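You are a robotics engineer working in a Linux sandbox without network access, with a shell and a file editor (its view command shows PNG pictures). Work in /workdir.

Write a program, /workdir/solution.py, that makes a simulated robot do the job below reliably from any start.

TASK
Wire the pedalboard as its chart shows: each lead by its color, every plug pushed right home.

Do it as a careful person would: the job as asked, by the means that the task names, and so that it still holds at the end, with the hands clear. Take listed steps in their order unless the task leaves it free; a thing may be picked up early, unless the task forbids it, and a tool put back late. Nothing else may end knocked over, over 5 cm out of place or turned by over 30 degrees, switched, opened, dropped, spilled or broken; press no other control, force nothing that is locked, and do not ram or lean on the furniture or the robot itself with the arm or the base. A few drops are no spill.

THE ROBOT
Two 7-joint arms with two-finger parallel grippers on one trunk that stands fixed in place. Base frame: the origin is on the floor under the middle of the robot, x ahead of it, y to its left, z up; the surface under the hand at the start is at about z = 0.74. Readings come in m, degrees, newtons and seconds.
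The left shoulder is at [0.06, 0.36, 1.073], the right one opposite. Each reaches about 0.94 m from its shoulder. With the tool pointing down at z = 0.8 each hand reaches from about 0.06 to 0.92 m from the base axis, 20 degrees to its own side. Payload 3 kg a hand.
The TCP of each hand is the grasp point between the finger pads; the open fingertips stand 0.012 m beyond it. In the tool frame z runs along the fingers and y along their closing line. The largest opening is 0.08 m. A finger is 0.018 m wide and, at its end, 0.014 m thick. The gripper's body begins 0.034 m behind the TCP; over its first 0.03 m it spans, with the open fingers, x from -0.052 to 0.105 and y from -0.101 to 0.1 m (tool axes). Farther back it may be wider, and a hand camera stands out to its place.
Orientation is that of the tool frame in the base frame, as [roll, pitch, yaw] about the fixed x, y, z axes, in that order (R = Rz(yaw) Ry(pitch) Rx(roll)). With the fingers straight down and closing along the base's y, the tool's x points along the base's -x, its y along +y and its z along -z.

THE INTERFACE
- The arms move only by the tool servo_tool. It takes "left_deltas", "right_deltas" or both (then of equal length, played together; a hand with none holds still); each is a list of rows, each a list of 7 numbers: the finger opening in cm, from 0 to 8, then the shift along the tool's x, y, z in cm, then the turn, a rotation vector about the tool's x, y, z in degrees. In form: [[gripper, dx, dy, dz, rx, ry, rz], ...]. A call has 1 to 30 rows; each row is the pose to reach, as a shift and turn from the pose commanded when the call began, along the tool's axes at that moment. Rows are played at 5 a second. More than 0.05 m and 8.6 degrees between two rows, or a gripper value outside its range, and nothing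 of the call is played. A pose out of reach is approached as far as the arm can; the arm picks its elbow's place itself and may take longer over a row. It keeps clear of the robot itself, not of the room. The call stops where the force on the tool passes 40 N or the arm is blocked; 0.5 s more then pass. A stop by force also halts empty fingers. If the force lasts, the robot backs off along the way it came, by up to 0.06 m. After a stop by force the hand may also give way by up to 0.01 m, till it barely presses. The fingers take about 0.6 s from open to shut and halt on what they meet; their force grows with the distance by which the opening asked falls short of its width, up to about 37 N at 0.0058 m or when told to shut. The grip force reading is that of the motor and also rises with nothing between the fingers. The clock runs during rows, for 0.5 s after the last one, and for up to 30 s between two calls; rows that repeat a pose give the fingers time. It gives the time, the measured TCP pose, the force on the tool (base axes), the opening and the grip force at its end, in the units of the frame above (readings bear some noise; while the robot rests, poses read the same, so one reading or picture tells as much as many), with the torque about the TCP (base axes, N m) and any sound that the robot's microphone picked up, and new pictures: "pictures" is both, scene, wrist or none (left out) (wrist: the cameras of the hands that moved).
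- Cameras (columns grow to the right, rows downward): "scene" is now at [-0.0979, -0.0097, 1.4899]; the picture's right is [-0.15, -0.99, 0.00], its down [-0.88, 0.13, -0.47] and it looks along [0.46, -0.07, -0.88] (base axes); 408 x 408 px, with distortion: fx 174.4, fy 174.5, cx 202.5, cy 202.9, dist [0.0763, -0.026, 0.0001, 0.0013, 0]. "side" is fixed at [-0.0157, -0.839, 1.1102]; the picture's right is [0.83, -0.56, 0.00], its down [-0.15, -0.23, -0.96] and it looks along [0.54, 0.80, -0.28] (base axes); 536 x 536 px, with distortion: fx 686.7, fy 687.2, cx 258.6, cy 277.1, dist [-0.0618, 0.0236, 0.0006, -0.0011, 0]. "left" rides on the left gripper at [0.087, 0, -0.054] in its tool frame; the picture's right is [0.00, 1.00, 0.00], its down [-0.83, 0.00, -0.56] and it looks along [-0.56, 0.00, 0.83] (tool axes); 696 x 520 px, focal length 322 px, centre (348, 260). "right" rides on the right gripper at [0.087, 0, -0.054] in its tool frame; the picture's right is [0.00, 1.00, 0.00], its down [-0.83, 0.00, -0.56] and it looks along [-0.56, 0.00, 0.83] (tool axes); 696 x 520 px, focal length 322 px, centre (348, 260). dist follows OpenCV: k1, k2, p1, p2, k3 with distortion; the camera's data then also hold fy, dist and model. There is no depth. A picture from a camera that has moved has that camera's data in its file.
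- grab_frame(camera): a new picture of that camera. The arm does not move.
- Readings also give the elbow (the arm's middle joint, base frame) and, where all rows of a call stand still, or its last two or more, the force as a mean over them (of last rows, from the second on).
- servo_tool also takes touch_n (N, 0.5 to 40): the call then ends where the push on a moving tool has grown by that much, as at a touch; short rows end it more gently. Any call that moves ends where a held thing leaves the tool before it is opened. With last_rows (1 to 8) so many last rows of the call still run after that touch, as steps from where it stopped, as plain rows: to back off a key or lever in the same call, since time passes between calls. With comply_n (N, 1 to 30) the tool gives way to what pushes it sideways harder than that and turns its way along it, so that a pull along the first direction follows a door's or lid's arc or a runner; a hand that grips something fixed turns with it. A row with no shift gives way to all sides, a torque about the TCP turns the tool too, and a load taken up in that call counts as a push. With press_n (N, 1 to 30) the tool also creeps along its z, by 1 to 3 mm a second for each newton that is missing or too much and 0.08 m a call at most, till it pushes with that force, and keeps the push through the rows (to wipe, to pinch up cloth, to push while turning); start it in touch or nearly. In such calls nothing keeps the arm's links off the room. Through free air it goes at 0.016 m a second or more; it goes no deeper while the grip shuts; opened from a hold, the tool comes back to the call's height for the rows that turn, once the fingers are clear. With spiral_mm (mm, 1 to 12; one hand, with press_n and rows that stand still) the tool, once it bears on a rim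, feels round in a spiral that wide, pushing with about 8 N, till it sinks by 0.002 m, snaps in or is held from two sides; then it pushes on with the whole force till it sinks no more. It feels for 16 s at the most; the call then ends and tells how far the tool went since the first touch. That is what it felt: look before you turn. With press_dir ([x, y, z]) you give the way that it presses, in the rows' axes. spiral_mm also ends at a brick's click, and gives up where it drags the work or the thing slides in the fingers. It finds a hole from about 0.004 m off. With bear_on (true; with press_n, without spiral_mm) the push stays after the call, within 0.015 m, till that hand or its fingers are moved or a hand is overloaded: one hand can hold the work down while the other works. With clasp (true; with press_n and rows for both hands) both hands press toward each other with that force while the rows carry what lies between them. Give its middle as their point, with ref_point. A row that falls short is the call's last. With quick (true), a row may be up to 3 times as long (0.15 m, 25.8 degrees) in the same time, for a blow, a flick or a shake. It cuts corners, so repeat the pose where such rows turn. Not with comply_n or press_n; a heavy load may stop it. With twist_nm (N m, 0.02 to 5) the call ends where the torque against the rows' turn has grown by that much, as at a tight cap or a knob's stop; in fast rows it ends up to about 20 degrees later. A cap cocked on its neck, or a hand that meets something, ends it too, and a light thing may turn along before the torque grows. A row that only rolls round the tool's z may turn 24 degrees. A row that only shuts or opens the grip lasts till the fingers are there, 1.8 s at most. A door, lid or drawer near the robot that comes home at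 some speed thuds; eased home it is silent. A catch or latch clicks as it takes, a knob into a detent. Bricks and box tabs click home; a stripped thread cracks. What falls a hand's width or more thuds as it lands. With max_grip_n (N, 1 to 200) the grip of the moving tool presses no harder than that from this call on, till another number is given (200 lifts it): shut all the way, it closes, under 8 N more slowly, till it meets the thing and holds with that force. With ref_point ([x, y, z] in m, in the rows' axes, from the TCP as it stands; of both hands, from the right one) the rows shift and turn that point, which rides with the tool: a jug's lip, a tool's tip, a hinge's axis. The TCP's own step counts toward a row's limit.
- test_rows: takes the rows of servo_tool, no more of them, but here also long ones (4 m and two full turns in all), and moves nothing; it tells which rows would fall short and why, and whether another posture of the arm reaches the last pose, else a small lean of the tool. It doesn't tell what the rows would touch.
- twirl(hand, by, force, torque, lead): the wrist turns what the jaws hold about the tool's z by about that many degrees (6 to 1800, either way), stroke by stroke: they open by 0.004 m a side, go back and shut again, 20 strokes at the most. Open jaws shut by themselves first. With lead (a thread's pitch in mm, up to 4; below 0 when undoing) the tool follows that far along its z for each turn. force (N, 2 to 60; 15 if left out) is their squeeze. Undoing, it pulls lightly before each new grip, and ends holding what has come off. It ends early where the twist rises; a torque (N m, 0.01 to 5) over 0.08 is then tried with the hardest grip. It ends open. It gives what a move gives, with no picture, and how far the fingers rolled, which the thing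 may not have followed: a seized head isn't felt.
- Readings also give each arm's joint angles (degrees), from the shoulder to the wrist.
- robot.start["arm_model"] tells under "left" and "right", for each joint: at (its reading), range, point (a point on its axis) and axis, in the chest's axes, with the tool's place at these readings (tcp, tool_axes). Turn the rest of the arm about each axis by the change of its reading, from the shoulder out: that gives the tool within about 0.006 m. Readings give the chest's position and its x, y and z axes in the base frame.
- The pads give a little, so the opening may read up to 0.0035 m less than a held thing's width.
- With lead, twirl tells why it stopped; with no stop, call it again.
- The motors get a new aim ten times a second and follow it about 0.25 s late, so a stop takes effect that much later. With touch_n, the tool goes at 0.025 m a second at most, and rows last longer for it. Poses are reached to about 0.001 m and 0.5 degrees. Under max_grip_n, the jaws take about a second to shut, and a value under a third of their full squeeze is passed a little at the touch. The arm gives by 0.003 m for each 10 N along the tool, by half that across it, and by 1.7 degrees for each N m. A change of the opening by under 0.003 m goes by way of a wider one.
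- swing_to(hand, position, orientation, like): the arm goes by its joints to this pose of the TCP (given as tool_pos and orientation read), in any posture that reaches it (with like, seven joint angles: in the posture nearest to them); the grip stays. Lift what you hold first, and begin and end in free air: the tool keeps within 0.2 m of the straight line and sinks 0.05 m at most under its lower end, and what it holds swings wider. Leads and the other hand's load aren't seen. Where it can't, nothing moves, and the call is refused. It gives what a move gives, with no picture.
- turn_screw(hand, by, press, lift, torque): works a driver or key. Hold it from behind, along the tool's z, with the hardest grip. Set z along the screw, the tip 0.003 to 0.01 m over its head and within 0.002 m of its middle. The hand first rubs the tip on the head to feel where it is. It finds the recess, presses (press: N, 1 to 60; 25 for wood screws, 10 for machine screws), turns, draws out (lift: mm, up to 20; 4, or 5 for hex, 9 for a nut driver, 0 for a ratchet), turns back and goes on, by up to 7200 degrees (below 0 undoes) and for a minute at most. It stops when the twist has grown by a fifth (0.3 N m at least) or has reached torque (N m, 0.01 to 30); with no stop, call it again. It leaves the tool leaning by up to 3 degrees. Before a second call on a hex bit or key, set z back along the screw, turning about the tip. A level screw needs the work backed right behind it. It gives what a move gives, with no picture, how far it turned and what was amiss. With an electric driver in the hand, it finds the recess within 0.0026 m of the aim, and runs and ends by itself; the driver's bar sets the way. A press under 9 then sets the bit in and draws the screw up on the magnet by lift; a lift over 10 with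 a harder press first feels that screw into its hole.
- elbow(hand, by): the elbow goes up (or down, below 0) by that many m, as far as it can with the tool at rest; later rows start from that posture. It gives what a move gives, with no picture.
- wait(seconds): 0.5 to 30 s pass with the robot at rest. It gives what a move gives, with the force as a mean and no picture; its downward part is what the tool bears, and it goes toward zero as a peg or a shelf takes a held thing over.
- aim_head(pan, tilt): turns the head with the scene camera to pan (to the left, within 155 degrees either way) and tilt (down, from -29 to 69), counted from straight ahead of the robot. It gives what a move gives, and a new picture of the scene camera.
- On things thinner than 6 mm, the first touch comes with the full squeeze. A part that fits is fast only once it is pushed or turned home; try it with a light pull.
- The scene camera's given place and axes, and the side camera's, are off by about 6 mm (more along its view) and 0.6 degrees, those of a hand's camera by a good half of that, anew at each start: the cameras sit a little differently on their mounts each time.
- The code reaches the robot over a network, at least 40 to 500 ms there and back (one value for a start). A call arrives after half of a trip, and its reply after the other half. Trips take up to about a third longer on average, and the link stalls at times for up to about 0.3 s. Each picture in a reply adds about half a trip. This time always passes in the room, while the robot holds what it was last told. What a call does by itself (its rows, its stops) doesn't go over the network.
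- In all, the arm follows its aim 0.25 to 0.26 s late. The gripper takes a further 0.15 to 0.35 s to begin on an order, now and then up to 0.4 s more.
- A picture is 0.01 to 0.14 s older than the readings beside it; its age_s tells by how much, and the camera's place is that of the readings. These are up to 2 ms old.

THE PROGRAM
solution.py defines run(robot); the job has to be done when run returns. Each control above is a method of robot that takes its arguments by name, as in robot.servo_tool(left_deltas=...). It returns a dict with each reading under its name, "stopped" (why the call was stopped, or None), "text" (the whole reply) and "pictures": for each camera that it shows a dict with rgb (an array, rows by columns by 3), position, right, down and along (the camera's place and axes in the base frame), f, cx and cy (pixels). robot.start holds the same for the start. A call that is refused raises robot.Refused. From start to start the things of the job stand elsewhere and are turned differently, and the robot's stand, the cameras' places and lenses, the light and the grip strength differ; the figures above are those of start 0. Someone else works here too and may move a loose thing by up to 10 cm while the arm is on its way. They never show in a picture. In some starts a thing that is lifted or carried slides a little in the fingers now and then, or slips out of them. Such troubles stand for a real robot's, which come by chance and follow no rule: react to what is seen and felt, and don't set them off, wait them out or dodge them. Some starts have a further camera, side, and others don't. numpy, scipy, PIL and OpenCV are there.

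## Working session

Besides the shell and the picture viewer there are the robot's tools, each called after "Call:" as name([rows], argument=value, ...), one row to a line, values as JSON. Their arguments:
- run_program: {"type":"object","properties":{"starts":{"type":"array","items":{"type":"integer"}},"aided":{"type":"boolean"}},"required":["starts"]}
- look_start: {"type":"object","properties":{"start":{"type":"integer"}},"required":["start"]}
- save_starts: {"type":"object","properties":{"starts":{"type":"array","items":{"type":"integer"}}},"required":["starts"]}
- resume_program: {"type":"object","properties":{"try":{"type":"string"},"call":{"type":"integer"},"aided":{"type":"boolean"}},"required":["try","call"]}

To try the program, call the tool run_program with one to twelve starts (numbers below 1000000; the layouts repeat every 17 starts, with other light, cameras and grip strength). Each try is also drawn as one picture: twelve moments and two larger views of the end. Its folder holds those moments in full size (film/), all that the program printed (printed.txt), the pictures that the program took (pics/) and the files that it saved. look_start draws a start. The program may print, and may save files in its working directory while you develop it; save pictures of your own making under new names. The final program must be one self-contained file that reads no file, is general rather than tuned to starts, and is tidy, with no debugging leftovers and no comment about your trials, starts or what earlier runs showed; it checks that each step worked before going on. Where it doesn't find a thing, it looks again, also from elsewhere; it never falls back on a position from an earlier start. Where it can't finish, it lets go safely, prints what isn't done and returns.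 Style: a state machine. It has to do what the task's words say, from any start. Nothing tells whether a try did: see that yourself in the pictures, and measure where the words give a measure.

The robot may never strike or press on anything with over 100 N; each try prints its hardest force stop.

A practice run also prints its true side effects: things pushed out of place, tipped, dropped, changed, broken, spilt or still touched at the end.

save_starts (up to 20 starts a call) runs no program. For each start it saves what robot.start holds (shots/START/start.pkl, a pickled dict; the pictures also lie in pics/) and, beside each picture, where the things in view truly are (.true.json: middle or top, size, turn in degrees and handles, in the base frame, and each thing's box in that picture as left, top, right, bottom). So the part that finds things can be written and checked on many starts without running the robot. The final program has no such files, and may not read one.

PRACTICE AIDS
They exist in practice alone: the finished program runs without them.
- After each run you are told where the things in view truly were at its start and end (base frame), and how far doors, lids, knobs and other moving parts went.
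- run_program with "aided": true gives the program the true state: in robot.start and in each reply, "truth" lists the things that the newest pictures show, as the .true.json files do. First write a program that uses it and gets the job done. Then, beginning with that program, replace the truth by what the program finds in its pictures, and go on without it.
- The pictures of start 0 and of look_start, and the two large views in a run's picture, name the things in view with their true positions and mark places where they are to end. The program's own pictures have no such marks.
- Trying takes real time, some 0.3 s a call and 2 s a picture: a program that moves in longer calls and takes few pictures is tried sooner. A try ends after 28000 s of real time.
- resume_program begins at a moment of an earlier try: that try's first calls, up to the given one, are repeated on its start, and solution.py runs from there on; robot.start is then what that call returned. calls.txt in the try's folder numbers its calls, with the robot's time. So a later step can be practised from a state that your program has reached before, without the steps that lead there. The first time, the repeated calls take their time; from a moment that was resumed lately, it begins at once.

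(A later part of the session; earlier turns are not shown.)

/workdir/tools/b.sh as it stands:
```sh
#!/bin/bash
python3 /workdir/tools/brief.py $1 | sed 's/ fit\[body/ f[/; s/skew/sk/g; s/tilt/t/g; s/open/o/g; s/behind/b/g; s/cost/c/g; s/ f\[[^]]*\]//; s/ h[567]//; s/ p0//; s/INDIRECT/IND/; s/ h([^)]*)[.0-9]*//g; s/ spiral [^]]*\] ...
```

```bash
cd /workdir && cp -r src /tmp/src_024 && for s in 51 62 84 69 81; do echo "--- $s"; tools/b.sh 024_start$s 170; done
```

```text
--- 51
##### 024_start51
 55: R green 11 (d33 y-83 yaw-79 s1.00) [sk-64 t24 o71 b-3 z17 c3.5] shut 12.3 GIVE_UP_JACK !! move failed in move give_up_jack None {'right': array([21.9, -0.7, -12.6, 0
 139: L green 11 (d45 y-84 yaw24 s0.99) [sk0 t24 o27 b2 z17 c0.6] shut 12.3 P29/18*
 229: L green 10 (d136 y-65 yaw64 s0.90) [sk0 z17 c1.5] shut 12.2 P31/14*
 296: R purple 9 (d51 y76 yaw82 s1.00) [sk64 t14 o68 b-3 z16 c3.0] shut 10.0 sp snap P8/20
 405: R purple 5 (d132 y147 yaw87 s1.00) [sk0 z15 c0.0] shut 10.0 P10/19*
 470: R red 12 IND (d106 y-293 yaw-82 s0.96) [cable sk0 z15 c4.7] cable 0.78 [0. 0. 0.] shut 1.8 LAY_DOWN place [-170. -285.] -70.0 0.6 !! move failed in move set_down No
 531: R red 12 IND (d167 y107 yaw94 s1.00) [cable sk0 z15 c5.1] cable 0.77 [0. 0. 0.] shut 2.3 LAY_DOWN place [-140. 90.] 70.0 0.3
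 592: L red 12 (d139 y92 yaw69 s1.00) [sk0 z15 c0.0] shut 10.1 !! move failed in move push None {'left': array([-10.1, 0.8, -0.2, -0.2, -0.3, -0.2])} {'left': array([60.,
 706: R red 6 (d207 y82 yaw94 s1.00) [sk0 z17 c2.5] shut 9.8 P10/18*
 770: L blue 8 (d200 y208 yaw94 s1.00) [sk24 z15 c1.0] shut 12.4 P30/15*
 881: R blue 4 (d114 y176 yaw67 s1.00) [sk0 z14 c0.0] shut 12.6 P30/16*
 948: R white 3 (d222 y133 yaw97 s1.00) [sk0 z15 c0.0] shut 10.0 P9/22*
 1021: L white 7 (d211 y-115 yaw-96 s1.00) [sk0 z15 c0.0] !! swing refused left it found no way there; nothing moved shut 9.9 sp snap P9/16
 1095: R orange 1 (d267 y222 yaw97 s1.00) [sk0 z14 c0.0] !! swing refused right it found no way there; nothing moved shut 12.3 P31/13*
 1186: L orange 2 (d202 y85 yaw-128 s1.00) [sk0 z15 c0.0] shut 12.2 P31/14*
 end 1254
--- 62
##### 024_start62
 59: R green 11 (d123 y224 yaw93 s0.99) [sk0 z14 c0.0] shut 12.2 P31/16*
 157: R green 10 (d197 y-86 yaw125 s1.00) [sk0 z14 c0.8] shut 12.4 P31/18*
 224: R blue 4 (d88 y253 yaw99 s1.00) [sk-24 z14 c1.4] shut 12.3 P31/16*
 305: R blue 8 (d52 y-109 yaw-28 s1.00) [sk-12 t14 o32 b2 z15 c0.8] shut 12.3 P30/20*
 367: R purple 9 (d131 y-240 yaw-98 s0.85) [sk0 z14 c0.0] shut 9.6 P9/26*
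 479: R purple 5 (d139 y126 yaw80 s1.00) [sk0 z17 c2.5] shut 9.7 P10/18*
 548: R red 12 (d167 y284 yaw95 s0.99) [sk0 z14 c0.0] shut 9.8 P9/25*
 649: R red 6 (d138 y117 yaw93 s1.00) [sk0 z14 c0.1] shut 9.8 P9/26*
 715: R white 7 (d220 y-234 yaw-94 s0.92) [sk-12 z14 c0.5] shut 9.7 P10/22*
 834: R white 3 (d138 y214 yaw83 s0.94) [sk0 z14 c0.0] shut 9.7 P9/24*
 908: R orange 1 (d238 y249 yaw92 s1.00) [sk0 z14 c0.0] shut 12.3 P27/16 P31/20*
 1008: L orange 2 (d198 y80 yaw-125 s1.00) [sk0 z14 c0.0] shut 12.1 P31/16*
 end 1080
--- 84
##### 024_start84
 58: R green 10 (d108 y194 yaw93 s0.91) [sk-34 z14 c1.4] shut 12.6 P31/12*
 157: L green 11 (d192 y-266 yaw-121 s1.00) [sk12 z14 c0.5] shut 12.4 P26/11 !! move failed in move push None {'left': array([-15. , 1. , -0.8, -0.3, -0.3, 0.1])} {'left'
 seats{11: 1.8} 229: R green 11 (d17 y-194 h46 yaw0 s0.00) [seated sk0 z50 c0.0] shut 12.8 P30/14*
 262: L red 12 (d70 y302 yaw94 s0.96) [sk64 t14 o68 b-3 z16 c2.9] shut 10.6 sp snap !! move failed in move push None {'left': array([-7. , 0.4, 0. , -0.1, -0. , -0.1])} {
 365: L red 6 (d142 y111 yaw81 s0.77) [sk0 z14 c0.0] shut 0.0 PUT_BACK FAILED
 405: R red 6 (d140 y111 yaw91 s1.00) [sk0 z17 c2.5] shut 10.0 P10/19*
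 467: L purple 9 (d83 y133 yaw89 s1.00) [sk24 t24 o35 b1 z16 c2.2] down True [-0.5 -0.4 10.9] [-0.6 -0.7 0.5] FAILED
 499: L purple 9 (d83 y132 yaw89 s1.00) [sk58 z14 c2.3] shut 9.8 sp snap P9/16
 594: L purple 5 (d148 y121 yaw63 s0.78) [sk-12 z14 c1.4] shut 10.0 P11/18*
 seats{12: 1.8} 655: L blue 8 (d159 y287 yaw93 s1.00) [sk0 z14 c0.0] shut 12.5 P30/19*
 758: L blue 4 (d117 y178 yaw69 s0.99) [sk0 z14 c0.0] shut 12.4 P31/17*
 seats{12: 1.8} 819: R white 7 (d161 y-245 yaw-85 s0.99) [sk0 z14 c0.0] shut 10.0 P10/20*
 seats{12: 1.8} 926: L white 3 (d91 y227 yaw74 s0.94) [sk24 t14 o35 b1 z16 c1.3] down True [-0.7 -0.3 6.] [-0.8 -0.1 -1.3] shut 0.0 PUT_BACK FAILED
 965: L white 3 (d91 y226 yaw72 s0.91) [sk24 t14 o35 b1 z15 c1.3] shut 9.7 P10/21*
 seats{12: 1.8} 1028: R orange 1 (d234 y211 yaw98 s1.00) [sk0 z14 c0.0] shut 12.7 P28/11 !! move failed in move push None {'right': array([-11.2, -0. , -0.6, 0.1, -0.2, 0
 seats{12: 1.8} 1125: L orange 2 (d199 y86 yaw-126 s1.00) [sk0 z14 c0.0] shut 12.5 P31/19*
 seats{12: 1.8} end 1189
--- 69
##### 024_start69
 60: L green 11 (d100 y63 yaw-102 s1.00) [sk34 z17 c3.2] shut 12.1 P31/13*
 146: R green 10 (d147 y-50 yaw98 s1.00) [sk0 z17 c2.0] shut 12.2 P31/18*
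 217: R purple 9 (d146 y-193 yaw-102 s0.98) [sk0 z14 c0.1] shut 9.4 P10/21*
 321: R purple 5 (d125 y138 yaw74 s1.00) [sk0 z14 c1.5] shut 9.3 GIVE_UP_JACK LAY_DOWN place [-100. 90.] 10.0 1.3
 390: R purple 5 (d99 y92 yaw35 s1.00) [sk0 z14 c0.0] shut 10.0 sp snap P10/18
 461: L red 12 (d184 y-189 yaw-102 s1.00) [sk12 z14 c0.5] shut 9.6 sp !! move failed in move push None {'left': array([-8. , 0.3, 0.1, -0.2, -0. , 0.])} {'left': array([5
 615: R red 6 (d135 y97 yaw88 s1.00) [sk0 z14 c1.5] down True [0.8 -0.1 2.1] [0.3 -0.7 1.4] shut 9.7 P10/17*
 733: R red 12 (d136 y-241 yaw-63 s0.99) [sk0 z14 c0.0] shut 9.7 sp snap P9/17
 803: L blue 8 (d183 y-73 yaw-99 s1.00) [sk0 z14 c0.0] shut 12.2 P31/10*
 881: R blue 4 IND (d163 y164 yaw75 s1.00) [cable sk0 z14 c5.9] cable 0.89 [0.5 0. 0.] shut 3.6 LAY_DOWN place [-140. 135.] 70.0 2.7
 937: R blue 4 (d148 y138 yaw77 s1.00) [sk0 z14 c0.0] shut 12.2 P31/14*
 1015: R white 3 (d168 y189 yaw79 s0.98) [sk0 z14 c0.0] shut 9.7 P10/22*
 1092: L white 7 (d235 y-108 yaw-109 s1.00) [sk0 z14 c0.0] shut 9.5 P10/17*
 1169: R orange 1 (d194 y244 yaw78 s1.00) [sk0 z14 c0.0] shut 12.4 P30/15*
 1271: L orange 2 (d203 y85 yaw-129 s1.00) [sk0 z14 c0.0] shut 12.3 P30/17*
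 end 1346
--- 81
##### 024_start81
 59: L green 11 (d120 y267 yaw92 s1.00) [sk0 z14 c0.0] shut 12.4 P30/13 P34/14*
 165: R green 10 (d158 y-51 yaw107 s1.00) [sk0 z16 c1.5] shut 12.6 P31/15*
 232: R purple 9 (d71 y148 yaw95 s1.00) [sk64 t14 o68 b-3 z16 c2.9] shut 9.9 sp snap P8/18
 334: R purple 5 (d146 y95 yaw65 s1.00) [sk0 z17 c2.5] shut 9.9 P10/18*
 402: L blue 8 (d178 y-125 yaw-92 s1.00) [sk0 z14 c0.0] !! swing refused left it found no way there; nothing moved shut 12.7 P30/17*
 472: R blue 4 (d224 y158 yaw100 s1.00) [sk0 z14 c0.0] shut 12.9 P30/18*
 545: R red 12 IND (d156 y177 yaw110 s1.00) [cable sk0 z14 c4.6] cable 0.68 [0. 0. 0.] shut 2.7 LAY_DOWN place [-140. 210.] 90.0 0.6
 606: L red 12 (d139 y210 yaw91 s1.00) [sk0 z14 c0.0] shut 10.1 P10/18*
 720: R red 6 (d166 y110 yaw95 s1.00) [sk0 z14 c0.0] shut 10.1 P11/18*
 790: R white 7 (d206 y30 yaw131 s1.00) [sk0 z14 c0.0] shut 9.9 P11/17*
 897: R white 3 (d96 y230 yaw75 s1.00) [sk0 t24 o25 b2 z16 c1.2] shut 9.8 P10/16*
 967: L orange 1 (d231 y-33 yaw-85 s1.00) [sk0 z14 c0.0] shut 12.5 P30/18*
 1062: R orange 2 IND (d120 y57 yaw-56 s0.76) [cable sk-30 z14 c5.9] cable 0.87 [0. 0. 0.] down True [0.2 -0.5 3.8] [0.2 -1.4 0.6] shut 3.5 LAY_DOWN place [-140. 120.] -5
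 1113: L orange 2 (d205 y114 yaw-113 s1.00) [sk0 z14 c0.0] shut 12.5 P31/14*
 end 1184
```

View /workdir/runs/024_start81/film.png

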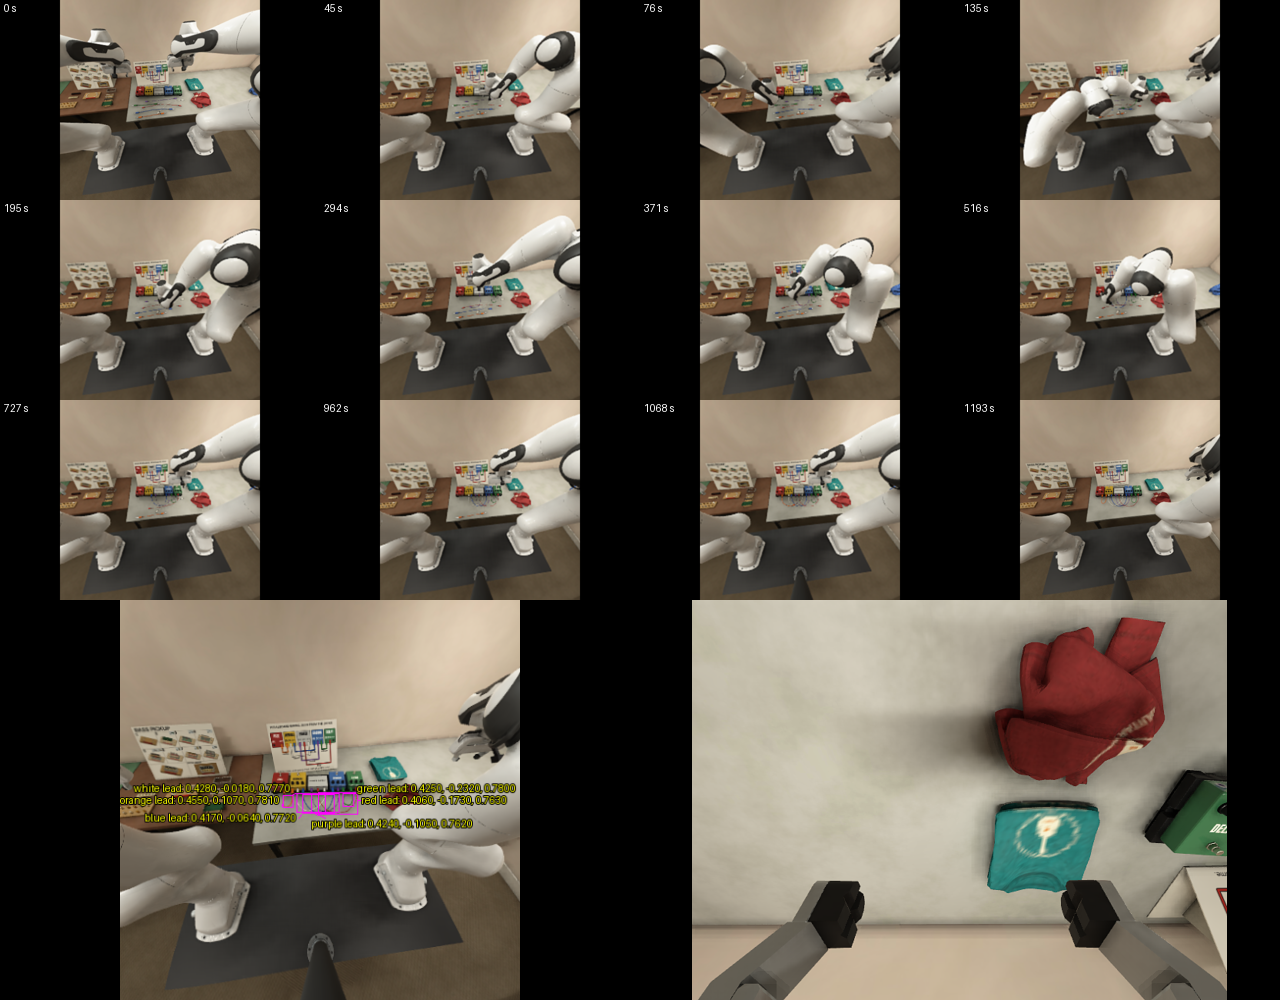

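```bash
cd /workdir && for s in 70 78 80 74 76; do tools/b.sh 024_start$s 170; done; ls runs/024_start81 runs/024_start81/pics | tail -30; cat tools/show.py
```

```text
##### 024_start70
 58: L green 10 IND (d67 y260 yaw85 s1.00) [rake sk0 t24 o0 b43 z16 c4.5] cable 0.81 [-0.5 0. 0.] RAKE
 106: R green 10 (d86 y35 yaw-75 s1.00) [sk-34 z17 c3.1] shut 12.3 P31/19*
 212: L green 11 (d191 y-263 yaw-125 s0.91) [sk0 z14 c0.0] shut 12.1 P30/22*
 284: R purple 5 (d230 y-63 yaw157 s1.00) [sk0 z15 c0.0] shut 9.8 sp snap P10/17
 385: R purple 9 (d179 y-224 yaw-99 s0.90) [sk0 z14 c0.0] shut 9.8 sp snap P10/19
 465: R blue 4 (d166 y292 yaw94 s1.00) [sk-51 z14 c2.3] shut 12.4 P31/16*
 587: L blue 8 (d176 y-112 yaw-43 s1.00) [sk0 z17 c1.5] shut 12.0 P27/22*
 664: R red 6 (d136 y160 yaw108 s1.00) [sk0 z15 c0.8] shut 9.5 P10/21*
 788: R red 12 (d46 y-332 yaw-67 s0.87) [sk12 z14 c0.5] shut 9.7 sp snap P9/20
 862: R white 3 (d166 y164 yaw92 s1.00) [sk0 z14 c0.0] shut 9.8 sp snap P10/15
 969: L white 7 (d167 y-144 yaw-99 s0.96) [sk43 z14 c2.0] shut 10.0 GIVE_UP_JACK LAY_DOWN place [-190. -105.] -70.0 1.7
 1045: L white 7 (d190 y-101 yaw-83 s0.96) [sk0 z15 c0.0] shut 9.5 P10/19*
 1111: L orange 2 (d226 y83 yaw-95 s1.00) [sk0 z15 c0.0] shut 12.4 P31/15*
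 1211: L orange 1 (d181 y278 yaw117 s1.00) [sk12 z15 c0.5] shut 12.1 P31/19*
 end 1284
##### 024_start78
 60: L green 10 IND (d58 y198 yaw85 s1.00) [rake sk0 t24 o0 b43 z16 c4.5] cable 0.82 [-0.5 0. 0.] RAKE
 106: L green 11 (d125 y201 yaw92 s1.00) [sk0 z17 c1.5] shut 12.2 P31/12*
 207: R green 10 (d144 y-43 yaw95 s1.00) [sk0 z17 c1.5] shut 12.2 P31/17*
 278: L purple 9 (d72 y-298 yaw-93 s1.00) [sk12 z14 c0.8] shut 9.7 P10/19*
 394: L purple 5 (d126 y123 yaw82 s1.00) [sk0 z15 c0.0] shut 10.3 LAY_DOWN place [-100. 135.] 10.0 1.5
 448: L purple 5 (d103 y137 yaw38 s1.00) [sk0 z15 c0.0] shut 9.8 P10/21*
 516: L red 6 (d133 y263 yaw92 s1.00) [sk0 z15 c0.0] shut 9.9 P10/21*
 634: R red 12 (d45 y-266 yaw-49 s0.99) [sk-51 t24 o52 b3 z17 c2.9] shut 9.7 P9/22*
 703: L blue 8 (d174 y188 yaw99 s1.00) [sk0 z14 c0.0] shut 12.2 P30/21*
 810: L blue 4 (d152 y185 yaw84 s1.00) [sk0 z15 c0.0] shut 12.2 P31/16*
 877: L orange 1 (d212 y191 yaw95 s1.00) [sk0 z15 c0.0] shut 12.3 P31/13*
 969: L orange 1 (d15 y194 h46 yaw0 s0.00) [seated sk0 z50 c0.0] shut 12.3 P30/20*
 1052: L orange 1 (d15 y194 h46 yaw0 s0.00) [seated sk0 z50 c0.0] shut 11.9 P31/20*
 1134: L orange 1 (d15 y194 h46 yaw0 s0.00) [seated sk0 z50 c0.0] shut 12.1 P30/22*
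 1218: L orange 2 (d119 y23 yaw-85 s1.00) [sk0 z17 c5.4] down True [0.8 0.4 2.9] [-1.3 -0.1 1.4] shut 12.3 P31/14*
 1290: L white 7 (d188 y-228 yaw-93 s0.98) [sk0 z15 c0.0] shut 9.3 P10/19*
 seats{9: 1.8, 7: 1.8} 1406: L white 3 (d122 y225 yaw79 s0.99) [sk0 t14 o25 b2 z16 c0.7] shut 9.7 P9/24*
 end 1473
##### 024_start80
 54: L green 10 IND (d67 y225 yaw87 s0.89) [rake sk0 t24 o0 b43 z16 c4.5] cable 0.74 [-0.5 0. 0.] RAKE
 104: L green 11 (d117 y-5 yaw-85 s0.98) [sk0 z16 c1.5] shut 12.5 P31/16*
 181: R green 10 (d152 y-49 yaw100 s0.99) [sk0 z16 c1.5] down True [0.1 -0.5 3.6] [-0.3 0.3 1.7] shut 12.3 LAY_DOWN place [-100. -60.] 10.0 1.6
 229: R green 10 (d103 y-59 yaw38 s0.95) [sk0 z14 c0.3] shut 12.8 P31/15*
 290: R purple 5 (d64 y97 yaw87 s1.00) [sk64 z14 c2.7] shut 9.4 P10/24*
 399: L purple 9 (d211 y-176 yaw-88 s0.98) [sk0 z14 c0.0] shut 9.8 P10/18*
 474: L blue 8 (d167 y-99 yaw-93 s1.00) [sk0 z16 c1.5] shut 12.4 P31/14*
 544: R blue 4 (d186 y174 yaw93 s1.00) [sk0 z16 c1.5] shut 12.3 P31/15*
 612: R white 3 (d130 y-318 yaw-92 s0.98) [sk0 z14 c0.0] shut 10.3 P10/19*
 704: L white 7 (d163 y-150 yaw-96 s0.94) [sk0 z17 c2.5] shut 9.9 P10/19*
 seats{5: 1.8} 775: R red 12 (d140 y144 yaw98 s1.00) [sk0 z14 c0.0] shut 9.9 P12/22*
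 879: R red 6 (d187 y58 yaw72 s1.00) [sk0 z14 c0.0] shut 10.2 P10/17*
 943: R orange 1 (d209 y213 yaw85 s0.99) [sk0 z14 c0.0] shut 12.6 P30/17*
 1035: L orange 2 (d202 y87 yaw-129 s1.00) [sk0 z14 c0.0] shut 12.5 P30/18*
 seats{5: 1.8} end 1102
##### 024_start74
 62: L green 11 (d38 y255 yaw86 s0.99) [sk64 t24 o71 b-3 z16 c3.7] shut 12.3 GIVE_UP_JACK LAY_DOWN place [-150. -195.] -90.0 0.8
 193: R green 10 (d161 y-206 yaw-81 s1.00) [sk0 z14 c0.0] shut 12.7 P31/15*
 282: L green 11 IND (d207 y-234 yaw-131 s1.00) [cable sk0 z14 c4.7] !! swing refused left it found no way there; nothing moved cable 0.79 [0.5 0. 0.] shut 3.6 LAY_DOWN p
 337: R green 11 (d183 y-256 yaw-114 s0.99) [sk-24 z14 c1.0] shut 12.0 P32/10*
 406: L red 12 (d88 y284 yaw72 s0.99) [sk34 z14 c1.4] down True [-0.6 -0.3 10.1] [-0.9 -1.5 0.6] FAILED
 442: R red 12 (d88 y284 yaw72 s1.00) [sk-43 z14 c1.7] shut 9.7 sp snap P10/19
 551: R red 6 (d192 y89 yaw89 s1.00) [sk0 z17 c2.5] down True [0.4 0.4 0.5] [-0.1 0.4 0.6] shut 10.0 GIVE_UP_JACK LAY_DOWN place [-120. 60.] 30.0 0.8
 616: R red 6 (d122 y65 yaw43 s1.00) [sk0 z14 c0.0] down True [0.6 -0.3 -1.] [0. -0.3 -0.7] shut 9.8 P10/20*
 683: R purple 5 (d91 y103 yaw99 s1.00) [sk24 t24 o35 b1 z16 c2.2] shut 9.9 LAY_DOWN place [-120. 90.] 70.0 1.3
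 740: R purple 5 (d119 y93 yaw70 s1.00) [sk0 z14 c0.0] down True [-0.5 0.4 3.3] [-0.2 -0.3 0.9] shut 9.7 P11/15*
 846: R purple 9 (d109 y-233 yaw-75 s1.00) [sk12 z14 c0.7] shut 9.9 P10/19*
 seats{12: 1.8} 910: R blue 4 (d148 y275 yaw89 s1.00) [sk0 z14 c0.0] shut 12.5 P30/17*
 seats{12: 1.8} 1036: L blue 8 (d167 y-172 yaw-84 s1.00) [sk0 z14 c0.8] shut 12.2 P32/11*
 1108: R orange 1 (d201 y215 yaw89 s1.00) [sk0 z14 c0.0] shut 12.4 P31/13*
 1203: R orange 1 (d15 y194 h46 yaw0 s0.00) [seated sk0 z50 c0.0] shut 12.3 P30/18*
 1287: R orange 1 (d15 y194 h46 yaw0 s0.00) [seated sk0 z50 c0.0] shut 12.2 P30/18*
 1365: L orange 2 (d121 y33 yaw-90 s1.00) [sk0 z17 c7.6] down True [-0.2 1. 3.1] [-0.5 0.1 2.1] shut 12.6 P31/17*
 1432: R white 3 (d232 y114 yaw90 s1.00) [sk0 z14 c0.0] shut 10.1 P10/18*
 1507: L white 7 (d221 y-124 yaw-114 s1.00) [sk0 z14 c0.0] shut 10.0 sp snap P10/13
 end 1582
##### 024_start76
 56: L green 11 (d92 y18 yaw-98 s0.99) [sk43 z17 c3.7] shut 12.1 P32/10*
 137: R green 10 (d148 y-53 yaw97 s1.00) [sk12 z16 c2.2] shut 12.4 P31/15*
 202: R purple 9 (d93 y-226 yaw-95 s0.88) [sk-51 t24 o46 b-5 z17 c3.5] shut 9.6 sp snap P8/22
 314: R purple 5 (d123 y81 yaw59 s1.00) [sk0 z17 c2.5] down True [1. 0.6 0.5] [-0.7 0.5 1.5] shut 9.8 sp snap P11/14
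 375: L red 12 (d150 y-184 yaw-96 s0.99) [sk0 z15 c0.0] shut 9.6 sp snap P9/10
 485: R red 6 (d147 y33 yaw77 s0.99) [sk-12 z14 c1.7] fit (d147 y36 h11 yaw76 p-24 s1.00) None FAILED
 508: L red 6 (d147 y34 yaw77 s0.99) [sk12 z15 c3.5] shut 10.1 LAY_DOWN place [-120. 60.] 30.0 0.7
 558: R red 6 (d124 y63 yaw45 s1.00) [sk43 z14 c2.0] shut 9.7 P10/22*
 620: L blue 8 (d170 y-94 yaw-96 s1.00) [sk-43 z15 c2.0] shut 12.3 P30/17*
 690: R blue 4 (d178 y175 yaw85 s1.00) [sk0 z16 c1.8] shut 12.3 P31/14*
 757: R white 3 (d169 y144 yaw85 s0.99) [sk0 z17 c2.5] shut 10.0 P10/19*
 827: L white 7 (d220 y-111 yaw-103 s1.00) [sk0 z15 c0.0] !! swing refused left it found no way there; nothing moved shut 9.8 sp snap P10/14
 898: R orange 1 (d172 y271 yaw81 s1.00) [sk0 z14 c0.3] !! swing refused right it found no way there; nothing moved shut 12.3 P30/14*
 994: L orange 2 (d195 y79 yaw-126 s1.00) [sk0 z15 c0.0] shut 12.2 P31/17*
 end 1064
388_left.json
388_left.png
388_right.json
388_right.png
392_right.json
392_right.png
397_right.json
397_right.png
398_right.json
398_right.png
402_right.json
402_right.png
405_left.json
405_left.png
405_right.json
405_right.png
408_left.json
408_left.png
409_left.json
409_left.png
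418_left.json
418_left.png
420_left.json
420_left.png
430_left.json
430_left.png
433_left.json
433_left.png
433_right.json
433_right.png
"""show.py RUN t0 t1 [cols scale] : montage of logged views in a time window (turned so that the board is up)"""
import sys; sys.path.insert(0,'/workdir/tools')
from dev import *
run=sys.argv[1]; cams,V=run_views(run)
sel=sys.argv[2]
if '-' in sel:
    t0,t1=map(float,sel.split('-')); S=[v for v in V if t0<=v.time<=t1]
else:
    S=[min(V,key=lambda v:abs(v.time-float(t[:-1] if t[-1] in 'lr' else t))+(1e3 if t[-1] in 'lr' and v.hand[0]!=t[-1] else 0)) for t in sel.split(',')]
cols=int(sys.argv[3]) if len(sys.argv)>3 else 3; k=float(sys.argv[4]) if len(sys.argv)>4 else 0.6
ims=[]
for v in S:
    im=np.clip(255*(v.image/1.4)**.8,0,255).astype(np.uint8)[::-1,::-1]
    im=cv2.resize(im,None,fx=k,fy=k,interpolation=cv2.INTER_AREA)
    cv2.putText(im,'%s %s %.0f'%(v.hand[0],v.tag,v.time),(4,14),0,0.5,(255,255,0),1)
    ims.append(im)
save('a',tile(ims,cols)); print([(v.hand[0],v.tag,round(v.time)) for v in S])
```

```bash
cd /workdir && grep -h '!!' runs/024_start*/log.txt | cut -c1-220 | head -60; grep -h "seats" runs/024_start*/log.txt | awk 'length>130' | cut -c1-200
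```

```text
   !! move failed in move give_up_jack None {'right': array([ 21.9,  -0.7, -12.6,   0. ,  -0.1,  -0.1])} {'right': array([ 86.,  30., -72., 174., -34., -33.,  59.])}
   !! move failed in move convey None {'right': array([ -14.3, -204.8,  -12.6,  -89.9,    0. ,   -0.1])} {'right': array([ 86.,  30., -72., 174., -34., -33.,  59.])}
   !! move failed in move set_down None {'right': array([ 1.3,  0.4, 64.9, -0.3,  0.1, -0.1])} {'right': array([ 55.,  -8., -61., 174., -51.,  14., 118.])}
   !! move failed in move withdraw None {'right': array([  1.3,  -0.4, -50.2,  -0. ,  -0.3,  -0.4])} {'right': array([ 51., -17., -58., 174., -53.,  23., 118.])}
   !! move failed in move push None {'left': array([-10.1,   0.8,  -0.2,  -0.2,  -0.3,  -0.2])} {'left': array([ 60.,  81., -12.,  27.,  10.,  71.,  52.])}
   !! swing refused left it found no way there; nothing moved
   !! swing refused right it found no way there; nothing moved
   !! move failed in move push None {'left': array([-8. ,  0.3,  0.1, -0.2, -0. ,  0. ])} {'left': array([52., 79., -6., 31.,  5., 70., 58.])}
   !! swing refused left it found no way there; nothing moved
   !! swing refused left it found no way there; nothing moved
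   !! swing refused right it found no way there; nothing moved
   !! swing refused left it found no way there; nothing moved
   !! move failed in move push None {'left': array([-15. ,   1. ,  -0.8,  -0.3,  -0.3,   0.1])} {'left': array([ 50.,  84., -16.,  24.,  15.,  71.,  40.])}
   !! move failed in move push None {'left': array([-7. ,  0.4,  0. , -0.1, -0. , -0.1])} {'left': array([ 48.,  84.,   2.,  25., -12.,  63.,  50.])}
   !! move failed in move push None {'right': array([-11.2,  -0. ,  -0.6,   0.1,  -0.2,   0.1])} {'right': array([ 44.,  82., -11.,  24.,  13.,  75.,  42.])}
```

```bash
cd /workdir && cat src/[a-y]_*.py | grep -v '#DEV$' > best_024.py && python3 -m py_compile best_024.py && cat src/m_arms.py src/o_ways.py
```

```text
# ---------------------------------------------------------------- moving the arms

@dataclass(frozen=True)
class Pose:
    """A pose of the tool. The yaw is not wrapped, so it tells which way the wrist has turned."""
    position: np.ndarray
    yaw: float
    tilt: float = 0.0
    roll: float = 0.0

    @property
    def axes(self):
        return tool_axes(self.yaw, self.tilt, self.roll)

    @property
    def values(self):
        return np.r_[self.position, self.yaw, self.tilt, self.roll]

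    @staticmethod
    def of(values):
        return Pose(np.array(values[:3]), *values[3:])

    def at(self, position):
        return Pose(np.array(position, float), self.yaw, self.tilt, self.roll)

    def shifted(self, shift):
        return self.at(self.position + shift)

    def at_height(self, z):
        return self.at([self.position[0], self.position[1], z])


class Chain:
    """An arm's joints: which posture, with the elbow on top, puts the tool at a pose."""

    def __init__(self, model, chest, chest_axes):
        self.zero = np.radians(model["at"])
        self.limits = np.radians(np.array(model["range"]) + [6.0, -6.0])
        self.points = chest + np.array(model["point"]) @ chest_axes
        self.axes = unit(np.array(model["axis"]) @ chest_axes)
        self.tcp = chest + np.array(model["tcp"]) @ chest_axes
        self.tool = Rotation.from_matrix((np.array(model["tool_axes"]) @ chest_axes).T).as_matrix()

    def frame(self, joints):
        position, axes = self.tcp, self.tool
        turns = Rotation.from_rotvec(self.axes * (joints - self.zero)[:, None]).as_matrix()
        for point, rotation in zip(self.points[::-1], turns[::-1]):
            position, axes = point + rotation @ (position - point), rotation @ axes
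        return position, axes

    def posture(self, pose):
        """The joint angles for this pose, or None if it is out of reach."""
        out = pose.position - self.points[0]
        sense = np.sign(self.axes[0, 2])
        guess = np.radians([sense * bearing(out), 25.0, 0.0, 115.0, 0.0, 30.0, sense * (bearing(out) - pose.yaw)])
        low, high = self.limits.T
        if np.linalg.norm(out) > 0.93 or np.abs(np.clip(guess, low, high) - guess).max() > 0.9:
            return None
        axes = pose.axes

        def misses(joints):
            position, reached = self.frame(joints)
            return np.r_[100 * (position - pose.position), 20 * (reached - axes).ravel(), 0.3 * joints[2], 0.15 * joints[4]]

        for roll in (0.0, 0.8, -0.8):
            start = np.clip(guess + [0, 0, 0, 0, roll, 0, -roll], low + 0.01, high - 0.01)
            fit = least_squares(misses, start, bounds=(low, high), max_nfev=40, xtol=1e-4, ftol=1e-4)
            if np.linalg.norm(fit.fun[:12]) < 0.2:
                return np.degrees(fit.x)
        return None

    def strain(self, poses):
        """How awkward the worst of these poses is for the arm: 1 is as much as it should take."""
        worst = 0.0
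        for pose in poses:
            joints = self.posture(pose)
            if joints is None:
                return np.inf
            inward, _, swivel, elbow, _, wrist, _ = joints
            worst = max(worst, abs(swivel) / 45.0, (75.0 - elbow) / 45.0, (elbow - 135.0) / 28.0, (12.0 - wrist) / 50.0,
                        (inward - 0.13 * elbow - 47.0) / 15.5)
        return worst


class Arms:
    """Moves the hands to poses in the base frame and keeps the latest readings."""

    def __init__(self, robot):
        self.robot = robot
        self.reading = robot.start
        self.heard = ""
        self.aim = {hand: self.pose(hand, 0.0) for hand in HANDS}
        self.opening = {hand: min(self.width(hand), 0.08) for hand in HANDS}
        self.cameras = {hand: Camera(robot.start["pictures"][hand], *self.frame(hand)) for hand in HANDS}
        chest = np.array(robot.start["chest position"]), np.array(robot.start["chest axes"])
        self.chains = {hand: Chain(robot.start["arm_model"][hand], *chest) for hand in HANDS}

    def frame(self, hand):
        axes = Rotation.from_euler("xyz", self.reading[hand + "_orientation"], degrees=True).as_matrix()
        return np.array(self.reading[hand + "_tool_pos"], float), axes

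    def pose(self, hand, near_yaw=None):
        position, axes = self.frame(hand)
        near_yaw = self.aim[hand].yaw if near_yaw is None else near_yaw
        yaw, roll, pitch = Rotation.from_matrix(axes @ tool_axes(0.0).T).as_euler("ZXY", degrees=True)
        return Pose(position, near_yaw + wrap(yaw - near_yaw), -pitch, roll)

    def width(self, hand):
        return self.reading[hand + "_grip_width"]

    def force(self, hand):
        return np.array(self.reading.get(hand + "_mean force", self.reading[hand + "_wrist_force"]), float)

    def view(self, hand):
        """The picture of this hand's camera from the last move, or else a new one."""
        picture = self.reading["pictures"].get(hand) or self.robot.grab_frame(camera=hand)["pictures"][hand]
        return View(self.cameras[hand], np.asarray(picture["rgb"]), *self.frame(hand), self.width(hand))

    def rows(self, hand, poses):
        aim = self.aim[hand]
        axes = aim.axes
        return [[100 * self.opening[hand], *map(float, 100 * axes.T @ (pose.position - aim.position)),
                 *map(float, Rotation.from_matrix(axes.T @ pose.axes).as_rotvec(degrees=True))] for pose in poses]

    def path(self, start, goals, step, swing):
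        """Poses in short steps through the goals."""
        poses = []
        for goal in goals:
            change = goal.values - start.values
            count = int(max(1, np.ceil(np.linalg.norm(change[:3]) / step), np.ceil(np.linalg.norm(change[3:]) / swing)))
            poses += [Pose.of(start.values + change * k / count) for k in range(1, count + 1)]
            start = goal
        return poses

    def swing(self, hand, goal):
        """Goes through free air to the goal, ending with the elbow on top."""
        like = self.chains[hand].posture(goal)
        if like is None:
            return False
        orientation = Rotation.from_matrix(goal.axes).as_euler("xyz", degrees=True)
        try:
            self.reading = self.robot.swing_to(hand=hand, position=goal.position.tolist(),
                                               orientation=orientation.tolist(), like=like.tolist())
        except self.robot.Refused as refusal:  #DEV
            dev("   !! swing refused", hand, refusal)  #DEV
            return self.move(hand, goal)  #DEV
        except self.robot.Refused:
            return self.move(hand, goal)
        return self.note_aim(hand, [goal])

    def move(self, hand, *goals, opening=None, **options):
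        if opening is not None:
            self.opening[hand] = opening
        return self.move_both({hand: goals or [self.aim[hand]]}, **options)

    def move_both(self, goals, step=0.04, swing=8.0, rest=0, look=False, **options):
        """Plays the hands' paths together. True if nothing stopped them and they arrived."""
        paths = {hand: self.path(self.aim[hand], way, step, swing) for hand, way in goals.items()}
        count = max(map(len, paths.values())) + max(rest, 2 * look)
        paths = {hand: path + path[-1:] * (count - len(path)) for hand, path in paths.items()}
        self.heard = ""
        for first in range(0, count, 30):
            parts = {hand: path[first:first + 30] for hand, path in paths.items()}
            rows = {hand + "_deltas": self.rows(hand, part) for hand, part in parts.items()}
            pictures = "wrist" if look and first + 30 >= count else "none"
            self.reading = self.robot.servo_tool(pictures=pictures, **rows, **options)
            self.heard += str(self.reading.get("heard", ""))
            arrived = [self.note_aim(hand, part) for hand, part in parts.items()]
            if not all(arrived):
                return False
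        return True

    def settle(self, hand, goal, tolerance, **options):
        """Moves to the goal and corrects by the readings till the tool is there."""
        arrived = self.move(hand, goal, rest=1, **options)
        for _ in range(3):
            miss = goal.values - self.pose(hand).values
            if not arrived or (np.linalg.norm(miss[:3]) < tolerance and np.abs(miss[3:]).max() < 0.5):
                break
            arrived = self.move(hand, Pose.of(self.aim[hand].values + miss), rest=1, **options)
        return arrived

    def shut(self, hand):
        """Shuts the fingers bit by bit, so that they fling nothing about."""
        openings = [*np.arange(self.opening[hand] - 0.004, 0.004, -0.004), *[0.0] * 4]
        self.reading = self.robot.servo_tool(pictures="none", **{hand + "_deltas": [[100 * float(opening)] + [0.0] * 6 for opening in openings]})
        self.opening[hand] = 0.0
        if self.reading["stopped"]:
            self.aim[hand] = self.pose(hand)
            self.move(hand, rest=4)

    def relax(self, hand):
        """Gives way until the tool presses on nothing."""
        for _ in range(4):
            if np.linalg.norm(self.force(hand)) < 3.0:
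                break
            self.move(hand, self.aim[hand].shifted(0.00035 * self.force(hand)), rest=1)
        self.aim[hand] = self.pose(hand)

    def note_aim(self, hand, poses):
        """Follows the pose that the robot was last told to reach. False if it did not get there."""
        goal = poses[-1]
        if self.reading["stopped"]:
            position = self.frame(hand)[0]
            self.aim[hand] = self.pose(hand, min(poses, key=lambda p: np.linalg.norm(p.position - position)).yaw)
            return False
        pose = self.pose(hand, goal.yaw)
        miss = pose.values - goal.values
        load = np.linalg.norm(self.force(hand))
        if np.linalg.norm(miss[:3]) > 0.006 + 0.0005 * load or np.abs(miss[3:]).max() > 3.0:
            self.aim[hand] = pose
            return False
        self.aim[hand] = Pose.of(goal.values + (0.3 * miss if load < 2.0 else 0.0))
        return True



# ---------------------------------------------------------------- where to carry a plug

CARRY_HEIGHT = 0.095
HANG_CLEAR = 0.03
STIFF_LENGTH = 0.055

# How a cable shoves its free end about: the least share of its length that it spans, the most that it sways,
# and how readily it straightens while it pushes.
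CABLE_PLAY = {"orange": (0.97, 85.0, 2.5), "green": (0.97, 85.0, 2.5), "blue": (0.83, 85.0, 2.0),
              "white": (0.3, 130.0, 0.0), "purple": (0.3, 130.0, 0.0), "red": (0.3, 130.0, 0.0)}


@dataclass(frozen=True)
class Way:
    """The poses through which a lead's first plug goes, and the spot and the yaw, in the board's frame, where its tail ends."""
    cost: float
    vias: list
    spot: np.ndarray = None
    yaw: float = 0.0


def lead_length(colour):
    """From the middle of one plug to that of the other."""
    return CABLE_LENGTH[colour] + 2 * LEAD_SHAPE[colour].cone + LEAD_SHAPE[colour].body


def root_at(jack):
    """Where the cable leaves a plug in this jack, in the board's frame."""
    shape = JACKS[jack][2]
    return np.array([-shape.body - shape.cone, JACK_Y[jack]])


def final_bend(first, second):
    """By how much a cable turns on its way from one jack to the other."""
    return -180.0 if JACK_Y[second] > JACK_Y[first] else 180.0


def turn_left(spots, yaws, first, second):
    """The yaws, from the board's, of plugs whose cable comes from `first`, counted so that no loop is left at 0."""
    chord = wrap(bearing(spots - root_at(first)) - 180.0)
    return chord + wrap(yaws - 180.0 - chord) - final_bend(first, second)


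def arc_end(length, bends):
    """Where a cable that leaves the pedals squarely ends if it bends evenly."""
    bends = np.radians(bends)
    return -length * np.stack([np.sinc(bends / np.pi), bends / 2 * np.sinc(bends / 2 / np.pi) ** 2], -1)


def spot_costs(table, crowding, spots, yaws):
    """How hard plugs would be to pick up from these spots of the board's frame."""
    lack = spots[:, 0] + 0.07 + 0.045 * np.abs(np.sin(np.radians(yaws)))
    points = table.board.to_base(np.c_[spots, 0 * yaws])
    return table.at(crowding, points) + 5.0 * ramp(lack, -0.02, 0.06) + 20.0 * ramp(np.abs(spots[:, 1]), 0.3, 0.4)


def drag(tail, board, ways):
    """Follows a lead's other plug on its leash; `ways` hold x, y, height and yaw of the carried one.

    Gives the tail's tracks since it last hung free, its last yaws, the least share of the leash
    that was drawn out, and how far the cable pushed the tail instead of pulling it.
    """
    leash, (span, sway, spring) = lead_length(tail.colour) - STIFF_LENGTH, CABLE_PLAY[tail.colour]
    tracks = np.tile(board.to_board(tail.centre)[:2], (len(ways), 1, 1))
    pointing = np.tile(level(tail.yaw - board.yaw), (len(ways), 1))
    drawn, pushed = np.ones(len(ways)), np.zeros(len(ways))
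    for leg, share in itertools.product(range(ways.shape[1] - 1), np.linspace(0.125, 1.0, 8)):
        hand = (1 - share) * ways[:, leg] + share * ways[:, leg + 1]
        anchor, back = hand[:, :2] - STIFF_LENGTH * level(hand[:, 3]), hand[:, 3] + 180.0
        distance = np.linalg.norm(tracks[:, -1] - anchor, axis=1)
        reach = 0.97 * np.sqrt(np.maximum(leash ** 2 - hand[:, 2] ** 2, 0.0))
        shove = np.maximum(span * reach - distance, 0.0)
        away = level(back + np.clip(wrap(bearing(tracks[:, -1] - anchor) - back), -sway, sway) * np.exp(-spring * shove / leash))
        spots = anchor + np.clip(distance, span * reach, reach)[:, None] * away
        hangs = hand[:, 2] > lead_length(tail.colour) + HANG_CLEAR / 2
        stands = (hand[:, 2] > 0.88 * leash) & ~hangs
        spots[stands] = tracks[stands, -1]
        pointing = unit(pointing + np.linalg.norm(spots - tracks[:, -1], axis=1, keepdims=True) / 0.03 * away)
        drawn = np.minimum(drawn, np.hypot(distance, hand[:, 2]) / leash)
        pushed += shove
        tracks = np.hstack([tracks, spots[:, None]])
        tracks[hangs], drawn[hangs], pushed[hangs] = spots[hangs, None], 1.0, 0.0
        pointing[hangs] = unit(spots - ways[:, -1, :2])[hangs]
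    return tracks, bearing(pointing), drawn, pushed


def low_ways(start, goal):
    """Ways on which the lead's tail is towed over the table."""
    vias = grid([-0.12, -0.16, -0.2], np.arange(-0.28, 0.281, 0.04), [CARRY_HEIGHT], [(start[3] + goal[3]) / 2]).reshape(-1, 4)
    return np.stack(np.broadcast_arrays(start, start, start, np.vstack([(start + goal) / 2, vias]), goal), 1)


def high_ways(start, goal, colour):
    """Ways on which the lead is lifted till it hangs free, and its tail is set down on the way to the jack.

    A thick cable comes down in line with the held plug, so that plug is turned along the board meanwhile.
    """
    height = lead_length(colour) + HANG_CLEAR
    top = np.r_[np.clip(start[0], -0.16, -0.1), np.clip(start[1], -0.25, 0.25), height, start[3]]
    if LEAD_SHAPE[colour] is AUDIO:
        lows = grid(np.arange(-0.16, -0.09, 0.02), goal[1] + np.arange(-0.15, 0.151, 0.03), [CARRY_HEIGHT], [-90.0, 90.0]).reshape(-1, 4)
        highs = np.c_[lows[:, :2] - (lead_length(colour) - 0.1) * level(lows[:, 3]), np.full(len(lows), height), lows[:, 3]]
    else:
        lows, highs = goal, grid(np.arange(-0.185, -0.05, 0.025), np.arange(-0.34, 0.341, 0.03), [height], [goal[3]]).reshape(-1, 4)
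    return np.stack(np.broadcast_arrays(start, top, highs, lows, goal), 1)


def first_ways(table, tail, start, goal, jacks, pinned):
    """Ways for a loose lead's first plug, the best first; they differ in where they leave its tail.

    `jacks` are the jacks for this plug and for the tail. A lead that is `pinned` under others must be lifted free.
    """
    board = table.board
    start, goal = (np.r_[board.to_board(pose.position)[:2], CARRY_HEIGHT, pose.yaw - board.yaw] for pose in (start, goal))
    ways = np.vstack([low_ways(start, goal), high_ways(start, goal, tail.colour)])
    ways = np.hstack([ways, ways[:, -1:] + np.array([[0.0, 0.0, JACK_HEIGHT - CARRY_HEIGHT, 0.0], [0.055, 0.0, JACK_HEIGHT - CARRY_HEIGHT, 0.0]])])
    tracks, yaws, drawn, pushed = drag(tail, board, ways)
    spots, tracks = tracks[:, -1], board.to_base(np.dstack([tracks, 0 * tracks[..., :1]]))
    turns = turn_left(spots, yaws, *jacks)
    low = 10.0 * pinned + 20.0 * pushed + 10.0 * (table.at(table.margin, board.to_base(ways[:, 3, :3] * [1, 1, 0])) < 0.04)
    costs = (spot_costs(table, table.crowding(tail, 0.018), spots, yaws) + np.where(ways[:, 2, 2] > CARRY_HEIGHT, 1.5, low)
             + 3.0 * np.linalg.norm(np.diff(tracks, axis=1), axis=-1).sum(1) + 5.0 * pushed
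             + 4.0 * ramp(drawn, 0.8, 0.4) + 1.0 * table.at(table.loops, tracks).max(1)
             + 4.0 * table.at(table.brink(tail.colour), tracks[:, 17:]).max(1)
             + 4.0 * ramp(table.at(table.margin, tracks[:, 17:]).min(1), 0.04, -0.03)
             + 3.0 * ramp(turns, 110.0, 170.0) + 3.0 * ramp(turns, -160.0, -230.0) + 3.0 * ramp(np.abs(turns), 190.0, 260.0)
             + 3.0 * ramp(np.abs(wrap(yaws - bearing(spots - root_at(jacks[0])))), 60.0, 130.0))
    for index in np.argsort(costs)[:60]:
        vias = [Pose(board.to_base([x, y, height - JACK_HEIGHT]), board.yaw + yaw, TILTS[0]) for x, y, height, yaw in ways[index, 1:4]]
        yield Way(float(costs[index]), vias, spots[index], turns[index])


def u_turn(board, length, start, goal, bend):
    """A way along which a cable that is plugged in bends as an even arc. `bend` is its bend at the start."""
    shares = np.linspace(0.0, 1.0, 9)
    arc = arc_end(length, bend + shares * (goal.yaw - start.yaw))
    bulges = (arc - arc[0] - np.outer(shares, arc[-1] - arc[0])) @ board.axes[:, :2].T
    return [Pose.of(start.values + share * (goal.values - start.values)).shifted(0.7 * bulge) for share, bulge in zip(shares, bulges)]
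```

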